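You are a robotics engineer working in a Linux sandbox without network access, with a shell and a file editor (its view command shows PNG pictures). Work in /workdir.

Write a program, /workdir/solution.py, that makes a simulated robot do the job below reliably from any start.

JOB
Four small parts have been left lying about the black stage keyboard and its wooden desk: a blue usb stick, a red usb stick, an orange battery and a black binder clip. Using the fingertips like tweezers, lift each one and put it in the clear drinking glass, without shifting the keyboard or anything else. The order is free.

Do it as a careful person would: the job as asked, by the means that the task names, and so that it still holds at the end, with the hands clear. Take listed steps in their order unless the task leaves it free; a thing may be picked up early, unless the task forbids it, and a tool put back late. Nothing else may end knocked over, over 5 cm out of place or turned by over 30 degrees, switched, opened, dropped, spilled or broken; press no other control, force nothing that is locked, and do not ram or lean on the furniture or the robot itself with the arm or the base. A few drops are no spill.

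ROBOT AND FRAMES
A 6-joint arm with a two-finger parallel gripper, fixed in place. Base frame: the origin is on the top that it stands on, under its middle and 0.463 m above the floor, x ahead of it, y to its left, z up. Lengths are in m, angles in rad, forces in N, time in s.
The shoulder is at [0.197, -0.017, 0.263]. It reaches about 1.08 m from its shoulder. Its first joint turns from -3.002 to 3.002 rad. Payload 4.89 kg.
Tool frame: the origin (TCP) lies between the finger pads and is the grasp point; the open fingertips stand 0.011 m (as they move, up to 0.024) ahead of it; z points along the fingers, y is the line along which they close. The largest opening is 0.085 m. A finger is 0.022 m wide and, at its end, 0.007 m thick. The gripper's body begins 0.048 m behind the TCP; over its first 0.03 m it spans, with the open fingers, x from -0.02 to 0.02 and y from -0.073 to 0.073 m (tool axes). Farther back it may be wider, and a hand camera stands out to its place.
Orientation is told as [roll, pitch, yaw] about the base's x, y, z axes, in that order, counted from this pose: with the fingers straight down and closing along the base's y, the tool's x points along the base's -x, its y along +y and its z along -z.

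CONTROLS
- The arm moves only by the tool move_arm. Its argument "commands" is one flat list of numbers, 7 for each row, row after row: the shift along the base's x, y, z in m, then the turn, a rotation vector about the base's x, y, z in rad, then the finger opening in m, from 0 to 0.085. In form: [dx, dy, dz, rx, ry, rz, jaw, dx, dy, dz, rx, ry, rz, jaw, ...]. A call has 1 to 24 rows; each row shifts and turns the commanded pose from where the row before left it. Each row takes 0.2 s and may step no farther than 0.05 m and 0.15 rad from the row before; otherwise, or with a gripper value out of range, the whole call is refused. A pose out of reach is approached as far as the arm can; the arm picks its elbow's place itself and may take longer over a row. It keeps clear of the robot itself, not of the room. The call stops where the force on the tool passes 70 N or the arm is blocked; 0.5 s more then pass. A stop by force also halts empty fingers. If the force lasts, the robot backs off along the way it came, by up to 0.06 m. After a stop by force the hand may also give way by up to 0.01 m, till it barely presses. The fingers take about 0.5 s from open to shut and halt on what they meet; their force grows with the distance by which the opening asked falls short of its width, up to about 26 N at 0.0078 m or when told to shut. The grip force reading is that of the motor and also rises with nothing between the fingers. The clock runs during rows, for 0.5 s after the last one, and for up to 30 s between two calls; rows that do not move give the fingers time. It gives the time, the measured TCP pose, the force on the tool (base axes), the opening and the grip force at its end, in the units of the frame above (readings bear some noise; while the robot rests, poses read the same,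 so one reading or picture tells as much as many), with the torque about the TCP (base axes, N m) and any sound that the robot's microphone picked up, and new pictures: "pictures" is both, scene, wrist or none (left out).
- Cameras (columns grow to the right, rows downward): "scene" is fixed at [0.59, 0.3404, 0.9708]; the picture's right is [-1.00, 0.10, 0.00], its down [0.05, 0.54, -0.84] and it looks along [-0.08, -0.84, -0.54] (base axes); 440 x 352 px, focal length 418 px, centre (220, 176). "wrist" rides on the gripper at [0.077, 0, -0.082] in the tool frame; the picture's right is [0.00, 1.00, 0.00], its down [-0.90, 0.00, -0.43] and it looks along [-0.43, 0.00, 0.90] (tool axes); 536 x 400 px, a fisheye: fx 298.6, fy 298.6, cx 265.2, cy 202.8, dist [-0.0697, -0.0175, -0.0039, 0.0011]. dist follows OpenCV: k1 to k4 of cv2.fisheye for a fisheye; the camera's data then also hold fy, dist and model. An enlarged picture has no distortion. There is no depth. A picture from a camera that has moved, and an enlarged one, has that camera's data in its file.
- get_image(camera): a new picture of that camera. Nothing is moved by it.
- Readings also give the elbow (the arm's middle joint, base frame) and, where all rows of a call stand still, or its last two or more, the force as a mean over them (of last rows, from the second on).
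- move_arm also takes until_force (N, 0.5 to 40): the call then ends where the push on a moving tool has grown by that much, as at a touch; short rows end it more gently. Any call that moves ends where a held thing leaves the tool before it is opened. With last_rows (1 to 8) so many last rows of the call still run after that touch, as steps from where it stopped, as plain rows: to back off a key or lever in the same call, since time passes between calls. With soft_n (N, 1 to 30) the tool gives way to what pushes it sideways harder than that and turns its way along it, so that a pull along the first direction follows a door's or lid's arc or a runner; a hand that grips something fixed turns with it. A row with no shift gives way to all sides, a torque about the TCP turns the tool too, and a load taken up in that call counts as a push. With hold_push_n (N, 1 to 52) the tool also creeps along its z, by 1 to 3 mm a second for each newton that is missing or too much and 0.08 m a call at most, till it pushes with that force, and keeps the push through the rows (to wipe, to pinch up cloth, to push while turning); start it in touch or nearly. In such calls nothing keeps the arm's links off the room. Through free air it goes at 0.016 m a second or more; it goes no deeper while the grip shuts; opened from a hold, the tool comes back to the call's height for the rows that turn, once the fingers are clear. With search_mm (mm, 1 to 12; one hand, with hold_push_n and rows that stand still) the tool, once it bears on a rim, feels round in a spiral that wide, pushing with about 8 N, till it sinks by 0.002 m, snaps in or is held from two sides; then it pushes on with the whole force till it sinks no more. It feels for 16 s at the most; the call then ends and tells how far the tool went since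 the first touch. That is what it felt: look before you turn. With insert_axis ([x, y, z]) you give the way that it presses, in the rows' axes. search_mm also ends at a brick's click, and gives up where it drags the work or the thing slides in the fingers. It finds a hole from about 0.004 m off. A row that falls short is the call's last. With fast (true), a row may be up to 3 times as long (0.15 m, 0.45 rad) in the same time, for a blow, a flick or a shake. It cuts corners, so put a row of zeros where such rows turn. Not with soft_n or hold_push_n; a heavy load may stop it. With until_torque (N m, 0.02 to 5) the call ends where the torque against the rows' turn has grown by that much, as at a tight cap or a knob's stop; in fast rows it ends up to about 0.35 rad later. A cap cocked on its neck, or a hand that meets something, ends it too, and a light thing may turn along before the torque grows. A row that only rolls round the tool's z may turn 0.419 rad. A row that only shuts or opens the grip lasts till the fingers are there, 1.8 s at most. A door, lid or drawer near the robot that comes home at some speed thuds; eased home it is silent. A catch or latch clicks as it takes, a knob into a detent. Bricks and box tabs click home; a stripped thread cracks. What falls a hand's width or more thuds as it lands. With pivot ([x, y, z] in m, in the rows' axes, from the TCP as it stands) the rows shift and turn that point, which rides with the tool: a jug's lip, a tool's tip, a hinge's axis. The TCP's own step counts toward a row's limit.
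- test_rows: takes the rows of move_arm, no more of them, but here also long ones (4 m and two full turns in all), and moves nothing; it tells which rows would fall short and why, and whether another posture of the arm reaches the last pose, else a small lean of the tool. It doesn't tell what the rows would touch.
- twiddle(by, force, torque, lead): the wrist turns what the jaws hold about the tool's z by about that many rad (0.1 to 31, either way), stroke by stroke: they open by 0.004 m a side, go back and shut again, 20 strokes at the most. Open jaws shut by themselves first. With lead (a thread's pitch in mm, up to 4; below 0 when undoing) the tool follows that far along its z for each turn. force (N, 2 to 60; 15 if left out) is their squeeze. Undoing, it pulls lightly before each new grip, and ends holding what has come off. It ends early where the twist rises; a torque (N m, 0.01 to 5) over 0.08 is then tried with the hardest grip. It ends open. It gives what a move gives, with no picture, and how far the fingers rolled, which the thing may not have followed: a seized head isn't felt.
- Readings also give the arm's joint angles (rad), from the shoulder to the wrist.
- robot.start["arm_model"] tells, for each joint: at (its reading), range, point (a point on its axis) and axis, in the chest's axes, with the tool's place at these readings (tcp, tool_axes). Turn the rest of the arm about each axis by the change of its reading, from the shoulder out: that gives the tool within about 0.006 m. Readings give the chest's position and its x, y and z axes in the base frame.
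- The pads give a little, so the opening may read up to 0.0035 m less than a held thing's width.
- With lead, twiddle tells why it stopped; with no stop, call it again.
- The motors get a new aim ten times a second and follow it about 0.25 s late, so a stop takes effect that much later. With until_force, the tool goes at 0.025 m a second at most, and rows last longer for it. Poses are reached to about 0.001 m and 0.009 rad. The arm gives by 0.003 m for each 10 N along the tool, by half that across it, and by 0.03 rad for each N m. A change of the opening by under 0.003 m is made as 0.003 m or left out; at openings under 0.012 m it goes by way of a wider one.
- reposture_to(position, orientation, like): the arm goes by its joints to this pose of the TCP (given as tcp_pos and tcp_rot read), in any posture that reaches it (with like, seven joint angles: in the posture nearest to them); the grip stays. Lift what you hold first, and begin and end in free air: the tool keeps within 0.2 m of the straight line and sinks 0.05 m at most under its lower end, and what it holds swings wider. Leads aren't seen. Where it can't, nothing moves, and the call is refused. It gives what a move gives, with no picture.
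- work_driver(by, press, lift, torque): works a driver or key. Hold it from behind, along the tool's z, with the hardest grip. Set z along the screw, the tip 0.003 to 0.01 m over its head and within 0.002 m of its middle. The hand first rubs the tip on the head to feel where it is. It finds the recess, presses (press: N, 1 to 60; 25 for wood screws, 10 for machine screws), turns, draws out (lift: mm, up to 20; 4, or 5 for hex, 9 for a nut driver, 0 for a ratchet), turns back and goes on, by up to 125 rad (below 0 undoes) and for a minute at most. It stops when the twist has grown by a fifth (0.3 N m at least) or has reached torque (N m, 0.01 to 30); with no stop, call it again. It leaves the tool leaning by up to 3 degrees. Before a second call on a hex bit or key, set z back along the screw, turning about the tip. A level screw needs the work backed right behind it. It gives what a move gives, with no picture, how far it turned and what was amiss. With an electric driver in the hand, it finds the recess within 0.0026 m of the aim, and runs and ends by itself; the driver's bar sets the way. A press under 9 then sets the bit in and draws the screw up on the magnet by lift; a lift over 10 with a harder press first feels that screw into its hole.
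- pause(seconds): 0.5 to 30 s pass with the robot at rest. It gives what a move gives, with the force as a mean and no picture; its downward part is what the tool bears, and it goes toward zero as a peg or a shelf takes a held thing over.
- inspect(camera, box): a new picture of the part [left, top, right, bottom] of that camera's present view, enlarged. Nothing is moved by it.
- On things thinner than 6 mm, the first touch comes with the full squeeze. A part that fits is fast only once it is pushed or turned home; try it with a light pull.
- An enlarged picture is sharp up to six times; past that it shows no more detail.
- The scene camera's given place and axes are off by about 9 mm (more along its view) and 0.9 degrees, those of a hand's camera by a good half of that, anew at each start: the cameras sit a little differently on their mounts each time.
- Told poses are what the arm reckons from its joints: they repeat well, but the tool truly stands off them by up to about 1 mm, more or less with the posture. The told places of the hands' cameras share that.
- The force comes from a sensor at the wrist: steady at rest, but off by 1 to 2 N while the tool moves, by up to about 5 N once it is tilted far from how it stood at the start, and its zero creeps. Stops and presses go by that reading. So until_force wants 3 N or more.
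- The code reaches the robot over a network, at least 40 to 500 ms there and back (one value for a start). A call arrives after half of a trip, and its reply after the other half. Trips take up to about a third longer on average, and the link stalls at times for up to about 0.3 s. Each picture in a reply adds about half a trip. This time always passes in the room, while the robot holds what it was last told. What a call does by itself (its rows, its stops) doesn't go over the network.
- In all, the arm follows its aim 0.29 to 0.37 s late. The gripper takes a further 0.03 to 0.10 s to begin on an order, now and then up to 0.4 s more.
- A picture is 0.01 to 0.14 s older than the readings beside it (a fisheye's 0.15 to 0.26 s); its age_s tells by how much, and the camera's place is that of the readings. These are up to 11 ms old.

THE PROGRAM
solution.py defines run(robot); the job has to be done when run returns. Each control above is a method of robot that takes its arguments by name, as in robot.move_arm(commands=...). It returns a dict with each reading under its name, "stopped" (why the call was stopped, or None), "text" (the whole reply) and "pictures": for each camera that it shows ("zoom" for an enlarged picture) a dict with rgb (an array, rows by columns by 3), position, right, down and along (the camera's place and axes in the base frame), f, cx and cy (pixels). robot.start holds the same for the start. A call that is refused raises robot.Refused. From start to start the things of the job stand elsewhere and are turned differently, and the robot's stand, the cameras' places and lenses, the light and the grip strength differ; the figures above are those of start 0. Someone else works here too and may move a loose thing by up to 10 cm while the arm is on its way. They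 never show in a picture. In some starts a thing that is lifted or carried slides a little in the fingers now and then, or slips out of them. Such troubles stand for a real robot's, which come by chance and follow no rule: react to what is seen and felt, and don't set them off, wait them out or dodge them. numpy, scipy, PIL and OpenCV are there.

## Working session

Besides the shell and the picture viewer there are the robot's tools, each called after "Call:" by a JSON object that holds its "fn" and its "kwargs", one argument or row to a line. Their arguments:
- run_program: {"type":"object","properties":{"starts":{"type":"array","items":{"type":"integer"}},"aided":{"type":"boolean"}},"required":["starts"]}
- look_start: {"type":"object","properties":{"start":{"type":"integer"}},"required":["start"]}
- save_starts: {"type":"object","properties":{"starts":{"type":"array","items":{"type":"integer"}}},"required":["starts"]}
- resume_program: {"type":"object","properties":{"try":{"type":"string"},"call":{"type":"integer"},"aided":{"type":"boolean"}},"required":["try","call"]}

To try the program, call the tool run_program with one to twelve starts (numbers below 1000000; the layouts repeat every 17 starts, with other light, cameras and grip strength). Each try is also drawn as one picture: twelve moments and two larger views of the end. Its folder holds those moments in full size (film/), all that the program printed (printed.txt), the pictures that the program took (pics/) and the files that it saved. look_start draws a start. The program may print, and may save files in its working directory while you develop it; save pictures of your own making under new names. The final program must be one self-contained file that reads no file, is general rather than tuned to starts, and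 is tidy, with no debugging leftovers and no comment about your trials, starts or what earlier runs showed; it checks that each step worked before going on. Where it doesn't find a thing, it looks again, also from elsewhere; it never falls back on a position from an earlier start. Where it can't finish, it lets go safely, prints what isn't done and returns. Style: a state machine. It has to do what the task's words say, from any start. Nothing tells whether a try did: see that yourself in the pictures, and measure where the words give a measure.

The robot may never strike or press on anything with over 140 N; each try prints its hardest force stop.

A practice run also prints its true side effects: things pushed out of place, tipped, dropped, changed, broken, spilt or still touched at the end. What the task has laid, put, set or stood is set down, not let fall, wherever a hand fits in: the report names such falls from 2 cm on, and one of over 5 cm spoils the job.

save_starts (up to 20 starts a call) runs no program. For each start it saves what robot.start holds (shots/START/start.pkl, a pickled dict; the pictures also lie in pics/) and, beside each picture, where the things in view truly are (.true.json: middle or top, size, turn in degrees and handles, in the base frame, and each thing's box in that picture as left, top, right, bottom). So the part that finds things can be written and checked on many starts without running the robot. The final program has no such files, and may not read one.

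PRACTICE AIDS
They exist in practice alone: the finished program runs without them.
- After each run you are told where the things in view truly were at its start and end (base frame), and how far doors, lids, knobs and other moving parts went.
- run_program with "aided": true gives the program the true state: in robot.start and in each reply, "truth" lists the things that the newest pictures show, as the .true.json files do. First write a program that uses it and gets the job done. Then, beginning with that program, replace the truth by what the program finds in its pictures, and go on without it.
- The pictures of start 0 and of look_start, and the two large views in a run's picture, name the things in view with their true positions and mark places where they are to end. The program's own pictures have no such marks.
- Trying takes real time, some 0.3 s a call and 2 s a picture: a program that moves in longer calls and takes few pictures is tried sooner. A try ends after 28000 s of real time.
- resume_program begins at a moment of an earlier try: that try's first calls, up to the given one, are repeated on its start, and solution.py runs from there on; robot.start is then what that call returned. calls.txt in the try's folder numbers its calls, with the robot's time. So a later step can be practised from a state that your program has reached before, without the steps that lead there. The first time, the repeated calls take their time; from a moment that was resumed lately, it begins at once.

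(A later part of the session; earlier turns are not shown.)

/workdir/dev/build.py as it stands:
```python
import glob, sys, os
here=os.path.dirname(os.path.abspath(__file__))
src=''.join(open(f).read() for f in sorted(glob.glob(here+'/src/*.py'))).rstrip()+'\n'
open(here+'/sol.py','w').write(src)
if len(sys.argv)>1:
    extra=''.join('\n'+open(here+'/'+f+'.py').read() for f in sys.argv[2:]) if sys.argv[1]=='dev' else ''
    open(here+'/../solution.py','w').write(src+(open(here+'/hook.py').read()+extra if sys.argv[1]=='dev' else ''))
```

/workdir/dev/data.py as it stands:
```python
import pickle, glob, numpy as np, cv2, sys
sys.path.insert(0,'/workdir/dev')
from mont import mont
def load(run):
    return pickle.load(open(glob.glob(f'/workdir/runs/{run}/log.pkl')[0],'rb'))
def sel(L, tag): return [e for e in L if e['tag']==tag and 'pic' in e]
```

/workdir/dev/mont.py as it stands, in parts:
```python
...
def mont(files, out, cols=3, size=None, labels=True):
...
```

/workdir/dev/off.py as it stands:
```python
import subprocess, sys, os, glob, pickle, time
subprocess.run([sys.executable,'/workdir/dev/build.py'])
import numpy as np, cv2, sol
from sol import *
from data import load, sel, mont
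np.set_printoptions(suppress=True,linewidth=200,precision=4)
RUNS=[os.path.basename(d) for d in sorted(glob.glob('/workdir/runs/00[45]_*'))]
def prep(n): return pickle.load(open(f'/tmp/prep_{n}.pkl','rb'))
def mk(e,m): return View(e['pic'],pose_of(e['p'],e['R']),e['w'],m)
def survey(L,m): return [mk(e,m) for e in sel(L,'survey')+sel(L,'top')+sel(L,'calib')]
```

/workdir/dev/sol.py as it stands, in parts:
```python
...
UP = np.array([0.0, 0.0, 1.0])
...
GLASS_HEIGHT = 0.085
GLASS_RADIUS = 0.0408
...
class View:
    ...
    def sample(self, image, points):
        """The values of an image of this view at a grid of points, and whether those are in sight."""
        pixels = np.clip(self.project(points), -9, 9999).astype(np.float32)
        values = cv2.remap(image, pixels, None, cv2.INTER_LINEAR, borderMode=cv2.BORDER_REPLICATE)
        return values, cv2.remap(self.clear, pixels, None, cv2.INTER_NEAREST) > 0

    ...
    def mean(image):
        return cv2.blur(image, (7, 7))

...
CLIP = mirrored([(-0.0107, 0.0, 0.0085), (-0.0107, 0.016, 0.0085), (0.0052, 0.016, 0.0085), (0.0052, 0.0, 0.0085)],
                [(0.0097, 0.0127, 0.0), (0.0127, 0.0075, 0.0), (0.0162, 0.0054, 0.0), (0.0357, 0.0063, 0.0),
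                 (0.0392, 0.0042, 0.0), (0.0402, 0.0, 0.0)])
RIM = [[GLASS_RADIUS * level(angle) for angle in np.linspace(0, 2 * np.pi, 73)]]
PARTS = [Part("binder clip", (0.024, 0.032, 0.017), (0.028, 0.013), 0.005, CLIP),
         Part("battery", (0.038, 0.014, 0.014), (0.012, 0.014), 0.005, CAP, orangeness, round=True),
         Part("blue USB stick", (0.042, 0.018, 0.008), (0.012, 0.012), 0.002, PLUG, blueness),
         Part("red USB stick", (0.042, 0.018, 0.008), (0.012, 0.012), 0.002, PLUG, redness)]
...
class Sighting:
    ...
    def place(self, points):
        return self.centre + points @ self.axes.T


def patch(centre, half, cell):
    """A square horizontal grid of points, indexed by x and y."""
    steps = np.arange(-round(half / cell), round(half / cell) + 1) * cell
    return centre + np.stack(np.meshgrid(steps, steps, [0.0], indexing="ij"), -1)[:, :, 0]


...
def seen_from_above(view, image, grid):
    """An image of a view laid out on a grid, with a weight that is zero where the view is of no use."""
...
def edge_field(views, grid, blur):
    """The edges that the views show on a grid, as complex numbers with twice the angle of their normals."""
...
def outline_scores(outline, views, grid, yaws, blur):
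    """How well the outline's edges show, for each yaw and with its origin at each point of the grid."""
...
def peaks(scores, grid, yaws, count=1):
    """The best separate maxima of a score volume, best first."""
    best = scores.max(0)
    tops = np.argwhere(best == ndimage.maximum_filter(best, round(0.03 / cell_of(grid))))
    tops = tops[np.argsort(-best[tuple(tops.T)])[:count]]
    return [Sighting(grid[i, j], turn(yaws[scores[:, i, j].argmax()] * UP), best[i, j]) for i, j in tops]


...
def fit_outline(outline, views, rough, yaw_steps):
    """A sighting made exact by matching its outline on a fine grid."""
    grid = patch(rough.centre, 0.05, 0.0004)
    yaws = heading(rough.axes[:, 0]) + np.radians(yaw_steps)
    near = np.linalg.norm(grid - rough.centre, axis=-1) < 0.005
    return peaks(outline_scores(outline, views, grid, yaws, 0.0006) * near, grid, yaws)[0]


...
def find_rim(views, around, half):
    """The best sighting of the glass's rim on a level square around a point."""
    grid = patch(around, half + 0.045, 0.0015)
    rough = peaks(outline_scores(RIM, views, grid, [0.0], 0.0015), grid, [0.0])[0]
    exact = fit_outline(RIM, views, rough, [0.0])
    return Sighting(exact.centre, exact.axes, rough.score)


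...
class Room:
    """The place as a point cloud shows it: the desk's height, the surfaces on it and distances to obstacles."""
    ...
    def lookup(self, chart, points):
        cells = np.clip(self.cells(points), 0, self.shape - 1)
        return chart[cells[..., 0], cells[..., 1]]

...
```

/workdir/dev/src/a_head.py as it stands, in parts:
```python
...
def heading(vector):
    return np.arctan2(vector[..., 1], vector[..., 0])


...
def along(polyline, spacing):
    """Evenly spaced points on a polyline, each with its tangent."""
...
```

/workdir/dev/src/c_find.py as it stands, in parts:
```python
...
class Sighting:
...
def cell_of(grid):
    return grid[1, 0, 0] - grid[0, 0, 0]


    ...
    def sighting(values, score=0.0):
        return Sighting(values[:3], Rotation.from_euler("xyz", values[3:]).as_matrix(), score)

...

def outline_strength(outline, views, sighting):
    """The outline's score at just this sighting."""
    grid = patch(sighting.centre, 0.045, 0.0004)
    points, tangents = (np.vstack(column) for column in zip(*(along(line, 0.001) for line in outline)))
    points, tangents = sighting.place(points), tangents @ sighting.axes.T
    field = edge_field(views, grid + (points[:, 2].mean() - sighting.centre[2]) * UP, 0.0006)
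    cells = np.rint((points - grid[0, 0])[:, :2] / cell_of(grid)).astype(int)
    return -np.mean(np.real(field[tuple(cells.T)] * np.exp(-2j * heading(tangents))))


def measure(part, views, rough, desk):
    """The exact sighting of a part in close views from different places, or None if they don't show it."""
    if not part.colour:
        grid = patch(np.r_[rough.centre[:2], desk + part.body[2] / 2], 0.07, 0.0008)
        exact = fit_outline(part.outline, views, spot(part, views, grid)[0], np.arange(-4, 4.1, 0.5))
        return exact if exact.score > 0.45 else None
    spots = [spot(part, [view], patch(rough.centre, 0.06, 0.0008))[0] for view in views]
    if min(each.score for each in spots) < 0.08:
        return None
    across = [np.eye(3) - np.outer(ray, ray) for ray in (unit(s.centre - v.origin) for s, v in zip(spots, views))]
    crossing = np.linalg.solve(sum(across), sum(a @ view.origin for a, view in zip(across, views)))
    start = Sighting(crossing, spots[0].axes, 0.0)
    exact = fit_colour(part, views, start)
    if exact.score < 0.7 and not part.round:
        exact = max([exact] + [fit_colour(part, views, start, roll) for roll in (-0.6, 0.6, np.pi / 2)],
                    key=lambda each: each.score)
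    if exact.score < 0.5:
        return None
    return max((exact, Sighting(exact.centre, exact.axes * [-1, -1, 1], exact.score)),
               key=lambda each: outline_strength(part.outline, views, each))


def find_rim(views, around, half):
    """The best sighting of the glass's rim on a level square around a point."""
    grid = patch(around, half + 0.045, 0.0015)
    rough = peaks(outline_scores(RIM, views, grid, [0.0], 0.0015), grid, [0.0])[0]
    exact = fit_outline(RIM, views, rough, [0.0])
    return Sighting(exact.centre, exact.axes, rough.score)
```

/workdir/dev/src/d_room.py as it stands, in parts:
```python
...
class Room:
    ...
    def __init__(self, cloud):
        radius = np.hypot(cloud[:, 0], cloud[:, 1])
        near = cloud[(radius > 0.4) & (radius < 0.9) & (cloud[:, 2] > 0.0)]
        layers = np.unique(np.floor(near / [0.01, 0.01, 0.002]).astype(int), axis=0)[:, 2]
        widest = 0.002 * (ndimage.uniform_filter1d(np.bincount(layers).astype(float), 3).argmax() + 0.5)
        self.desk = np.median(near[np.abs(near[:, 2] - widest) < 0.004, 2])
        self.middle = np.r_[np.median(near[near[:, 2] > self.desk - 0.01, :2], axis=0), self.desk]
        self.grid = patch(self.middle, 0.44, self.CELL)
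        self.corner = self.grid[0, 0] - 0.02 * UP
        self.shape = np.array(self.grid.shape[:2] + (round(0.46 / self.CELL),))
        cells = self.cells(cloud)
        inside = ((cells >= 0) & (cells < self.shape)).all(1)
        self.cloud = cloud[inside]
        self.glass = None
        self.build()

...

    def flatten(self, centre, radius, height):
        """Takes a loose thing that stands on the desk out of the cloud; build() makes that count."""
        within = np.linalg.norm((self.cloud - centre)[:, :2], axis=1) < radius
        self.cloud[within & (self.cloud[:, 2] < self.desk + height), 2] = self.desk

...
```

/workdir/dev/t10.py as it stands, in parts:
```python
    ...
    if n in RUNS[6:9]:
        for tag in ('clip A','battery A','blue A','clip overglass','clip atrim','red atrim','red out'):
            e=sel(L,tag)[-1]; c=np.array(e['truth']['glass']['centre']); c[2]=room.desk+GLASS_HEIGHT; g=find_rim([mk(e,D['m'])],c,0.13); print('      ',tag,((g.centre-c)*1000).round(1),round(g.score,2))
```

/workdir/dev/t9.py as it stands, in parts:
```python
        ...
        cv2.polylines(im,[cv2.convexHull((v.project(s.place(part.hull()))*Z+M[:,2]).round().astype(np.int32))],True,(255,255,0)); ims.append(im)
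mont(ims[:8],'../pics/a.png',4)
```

```bash
cd /workdir/dev; cat > t11.py <<'E'
from off import *
P=dict(zip(('clip','battery','blue','red'),PARTS))
def blackness(r,g,b): return np.clip(1-(r-b)/(0.45*(r+8)),0,1)*np.clip(2-(r+g+b)/300,0,1)
ims=[]
for n in RUNS[6:]:
    L=load(n); D=prep(n); V=survey(L,D['m']); room=Room(D['pts'].astype(float)); T=sel(L,'calib')[-1]['truth']
    part=P['clip']; grid=patch(room.middle+UP*0.0085,0.36,0.002); ok=room.lookup(room.work,grid)&(room.lookup(room.heights,grid)<room.desk+0.03)
    yaws=np.arange(0,2*np.pi,0.002/0.012)
    body=outline_scores(CLIP[:2],V,grid,yaws,0.0012); wire=outline_scores(CLIP[2:],V,grid,yaws,0.0012)
    layers=[seen_from_above(v,blackness(*np.moveaxis(v.rgb.astype(np.float32),-1,0)),grid+0.004*UP) for v in V]; B=sum(a*w for a,w in layers)/(sum(w for _,w in layers)+1e-6)
    Bm=cv2.blur(B,(9,9))
    out=[]
    for sc in ((body+wire)/2,body,wire,np.sqrt(np.maximum(body,0)*np.maximum(wire,0))):
        S=peaks(sc*ok,grid,yaws,3); out.append([(int(1000*np.linalg.norm(s.centre-T['clip']['centre'])),round(float(s.score),2)) for s in S])
    print(n,*out)
    F=edge_field(V,grid+0.0085*UP,0.0012); ims+= [np.dstack([np.clip(np.abs(F)*255,0,255)]*2+[ok*120]).astype(np.uint8)]
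    if n in RUNS[6:9]:
        for tag in ('clip A','battery A','blue A','clip overglass','clip atrim','red atrim','red out'):
            e=sel(L,tag)[-1]; c=np.array(e['truth']['glass']['centre']); c[2]=room.desk+GLASS_HEIGHT; v=mk(e,D['m']); g=find_rim([v],c,0.13); ex=fit_outline(RIM,[v],g,[0.]); w=seen_from_above(v,v.rgb,g.place(np.array(RIM[0]))[:,None]*np.ones((1,2,1)))[1] if 0 else v.sample(v.rgb,g.place(np.array(RIM))) [1]
            print('      ',tag,((g.centre-c)*1000).round(1),round(g.score,2),round(ex.score,2),w.mean().round(2))
mont(ims,'../pics/a.png',4)
E
python t11.py
```

```text
005_start10 [(14, 0.35), (230, 0.3), (136, 0.27)] [(18, 0.41), (140, 0.4), (57, 0.33)] [(138, 0.56), (167, 0.48), (235, 0.45)] [(14, 0.34), (230, 0.27), (84, 0.23)]
       clip A [-111.7   30.5    0. ] 0.25 0.15 0.47
       battery A [  31.5 -104.6    0. ] 0.15 0.13 1.0
       blue A [170.2 134.4   0. ] 0.24 0.19 1.0
       clip overglass [0.7 0.7 0. ] 0.36 0.38 0.64
       clip atrim [0.  0.3 0. ] 0.35 0.36 0.62
       red atrim [0.4 2.3 0. ] 0.41 0.38 0.59
       red out [0.  0.7 0. ] 0.45 0.44 0.68
005_start13 [(14, 0.34), (251, 0.29), (157, 0.27)] [(14, 0.48), (165, 0.41), (193, 0.31)] [(162, 0.56), (194, 0.47), (255, 0.45)] [(16, 0.32), (249, 0.26), (75, 0.23)]
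       clip A [-128.9   42.4    0. ] 0.29 0.22 1.0
       battery A [  56.  -133.5    0. ] 0.15 0.12 1.0
       blue A [56.  67.9  0. ] 0.27 0.19 0.51
       clip overglass [0.  0.8 0. ] 0.42 0.4 0.64
       clip atrim [-0.6  1.4  0. ] 0.35 0.34 0.63
       red atrim [-0.3  1.5  0. ] 0.35 0.32 0.59
       red out [-0.4  1.2  0. ] 0.38 0.36 0.68
005_start14 [(14, 0.35), (254, 0.32), (158, 0.27)] [(18, 0.44), (165, 0.4), (298, 0.29)] [(162, 0.54), (258, 0.5), (191, 0.46)] [(14, 0.35), (253, 0.28), (53, 0.22)]
       clip A [-151.5  -15.7    0. ] 0.26 0.29 1.0
       battery A [ -10.9 -130.8    0. ] 0.13 0.06 0.79
       blue A [ 130.  -104.7    0. ] 0.29 0.18 0.58
       clip overglass [-1.   2.2  0. ] 0.46 0.4 0.66
       clip atrim [-1.1  2.2  0. ] 0.38 0.39 0.64
       red atrim [-1.1  2.2  0. ] 0.4 0.39 0.56
       red out [-1.1  1.9  0. ] 0.46 0.42 0.67
005_start15 [(13, 0.3), (269, 0.28), (172, 0.27)] [(17, 0.4), (179, 0.39), (264, 0.3)] [(176, 0.55), (207, 0.47), (273, 0.46)] [(13, 0.28), (269, 0.25), (200, 0.19)]
005_start19 [(15, 0.35), (273, 0.28), (185, 0.26)] [(18, 0.45), (207, 0.38), (276, 0.27)] [(190, 0.53), (278, 0.47), (222, 0.47)] [(15, 0.35), (273, 0.24), (83, 0.22)]
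005_start6 [(14, 0.46), (236, 0.3), (144, 0.26)] [(19, 0.5), (152, 0.4), (77, 0.28)] [(148, 0.55), (177, 0.48), (240, 0.44)] [(14, 0.46), (235, 0.26), (83, 0.23)]
005_start8 [(206, 0.3), (14, 0.28), (112, 0.28)] [(116, 0.42), (11, 0.34), (220, 0.27)] [(113, 0.55), (144, 0.49), (210, 0.46)] [(14, 0.28), (206, 0.28), (201, 0.22)]
005_start9 [(16, 0.33), (278, 0.3), (184, 0.24)] [(21, 0.44), (188, 0.36), (204, 0.36)] [(187, 0.52), (214, 0.46), (282, 0.45)] [(16, 0.32), (278, 0.27), (205, 0.19)]
```

View /workdir/pics/a.png

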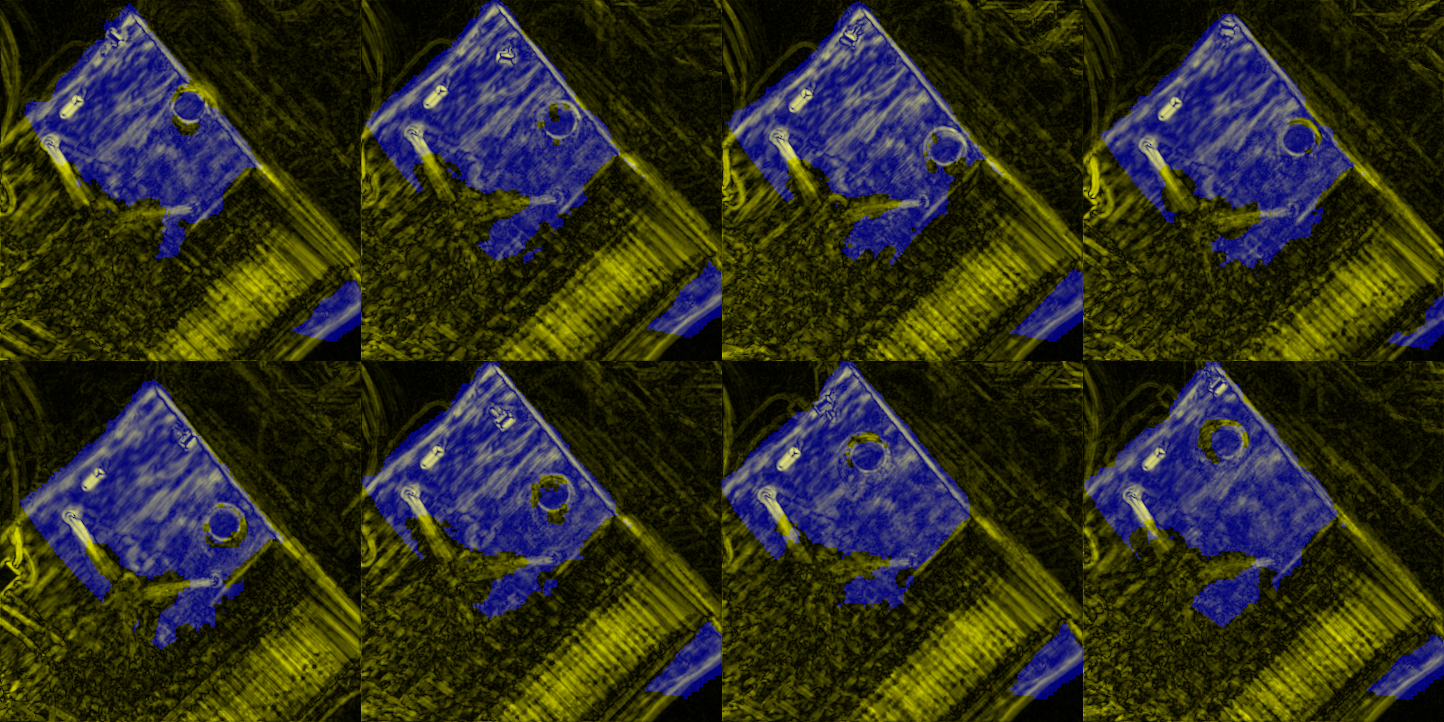

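```bash
cd /workdir/dev; python - <<'E'
s=open('src/c_find.py').read()
a=s.index('def outline_strength'); b=s.index('def measure')
s=s[:a]+'''def outline_support(outline, views, sighting):
    """How well an edge shows at each millimetre of the outline that is in sight, from -1 to 1."""
    points, tangents = (np.vstack(column) for column in zip(*(along(line, 0.001) for line in outline)))
    points, tangents = sighting.place(points), tangents @ sighting.axes.T
    grid = patch(np.r_[sighting.centre[:2], points[:, 2].mean()], 0.045, 0.0004)
    edges = edge_field(views, grid, 0.0008)[tuple(np.rint((points - grid[0, 0])[:, :2].T / cell_of(grid)).astype(int))]
    return -np.real(edges * np.exp(-2j * heading(tangents)))[edges != 0]


'''+s[b:]
a=s.index('    return max((exact, Sighting(exact.centre'); 
s=s[:a]+'''    return max((exact, Sighting(exact.centre, exact.axes * [-1, -1, 1], exact.score)),
               key=lambda each: outline_support(part.outline, views, each).sum())


def find_rim(views, around, half):
    """The middle of the glass's rim if the views show it on a level square around a point, else None."""
    grid = patch(around, half + 0.045, 0.0015)
    for rough in peaks(outline_scores(RIM, views, grid, [0.0], 0.0015), grid, [0.0], 3):
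        exact = fit_outline(RIM, views, rough, [0.0])
        support = outline_support(RIM, views, exact)
        if len(support) > 0.4 * 2000 * np.pi * GLASS_RADIUS and np.percentile(support, 22) > 0.15:
            return exact.centre
    return None


'''
open('src/c_find.py','w').write(s)
s=open('src/d_room.py').read()
s=s.replace('''        self.middle = np.r_[np.median(near[near[:, 2] > self.desk - 0.01, :2], axis=0), self.desk]
        self.grid = patch(self.middle, 0.44, self.CELL)
''','''        self.middle = np.r_[np.percentile(near[near[:, 2] > self.desk - 0.01, :2], (1, 99), axis=0).mean(0), self.desk]
        self.grid = patch(self.middle, 0.44, self.CELL)
''')
s=s.replace('''    def flatten(self''','''    def open_desk(self):
        """The points of the largest connected piece of bare desk."""
        pieces = ndimage.label(self.work & (np.abs(self.heights - self.desk) < 0.007))[0]
        return self.grid[pieces == np.bincount(pieces[pieces > 0]).argmax()]

    def flatten(self''')
open('src/d_room.py','w').write(s)
E
cat > t12.py <<'E'
from off import *
for n in RUNS:
    L=load(n); D=prep(n); out=[]
    for tag in ('clip A','battery A','blue A','clip overglass','clip atrim','blue atrim','red atrim','red out'):
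        e=sel(L,tag)[-1]; c=np.array(e['truth']['glass']['centre']); c[2]=0.3015+GLASS_HEIGHT; v=[mk(e,D['m'])]
        grid=patch(c,0.175,0.0015); r=[]
        for rough in peaks(outline_scores(RIM,v,grid,[0.],0.0015),grid,[0.],3):
            ex=fit_outline(RIM,v,rough,[0.]); s=outline_support(RIM,v,ex); r.append((np.linalg.norm(ex.centre-c)<0.006,np.percentile(s,22) if len(s)>100 else -1,len(s)))
        tr=[f'{q[1]:.2f}/{q[2]}' for q in r if q[0]]; out.append(f"{tr[0] if tr else '-'}|{max(q[1] for q in r if not q[0]):.2f}")
    print(n[4:].ljust(8),*out)
E
python t12.py
```

```text
start1   0.48/170|0.04 -|0.11 -|0.02 0.38/181|0.02 0.31/178|-0.01 0.32/160|-0.00 0.28/159|-0.03 0.32/190|0.01
start2   -|-0.04 -|-0.03 -|0.01 0.37/191|0.01 0.29/186|0.04 0.39/165|0.02 0.36/168|0.02 0.35/202|-0.01
start3   0.22/148|-0.01 -|-0.05 -|0.01 0.39/191|0.10 0.42/187|0.09 0.42/173|0.09 0.41/176|0.10 0.50/201|0.09
start4   -|-0.00 -|-0.02 -|0.02 0.45/189|0.09 0.40/184|0.08 0.36/166|0.11 0.37/166|0.11 0.42/197|0.05
start5   -|-0.00 -|-0.04 -|0.01 0.38/184|0.45 0.34/177|0.01 0.33/158|0.00 0.28/162|-0.01 0.32/188|0.03
start7   0.22/149|0.07 -|-0.02 -|0.01 0.47/191|0.14 0.31/193|0.11 0.38/180|0.09 0.40/184|0.09 0.35/204|0.10
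start10  0.20/151|0.03 -|-0.04 -|0.02 0.42/182|0.07 0.44/177|0.08 0.36/169|0.04 0.32/168|0.06 0.32/199|0.06
start13  -|-0.00 -|-0.05 -|0.02 0.42/186|0.02 0.32/182|-0.00 0.31/165|-0.01 0.29/167|-0.01 0.33/199|-0.01
start14  -|0.11 -|-0.06 -|0.24 0.41/192|0.03 0.40/180|0.02 0.41/161|0.01 0.40/161|0.01 0.41/194|0.00
start15  -|-0.05 -|0.12 -|-0.02 0.38/185|0.03 0.34/180|0.03 0.43/159|0.01 0.40/158|0.02 0.37/200|-0.02
start19  -|-0.01 -|-0.02 -|0.02 0.46/190|-0.01 0.42/188|-0.01 0.37/182|-0.02 0.36/181|-0.01 0.36/201|0.01
start6   -|-0.01 -|0.12 -|0.03 0.46/190|0.04 0.29/183|0.00 0.33/167|0.00 0.28/166|0.00 0.31/202|-0.01
start8   -|-0.00 0.28/288|0.03 -|0.03 0.49/183|0.02 0.45/179|0.02 0.42/166|-0.00 0.40/158|-0.00 0.41/192|0.01
start9   -|0.10 0.31/135|-0.05 -|-0.01 0.52/192|-0.00 0.34/193|0.09 0.43/173|0.00 0.46/174|0.00 0.58/207|-0.01
```

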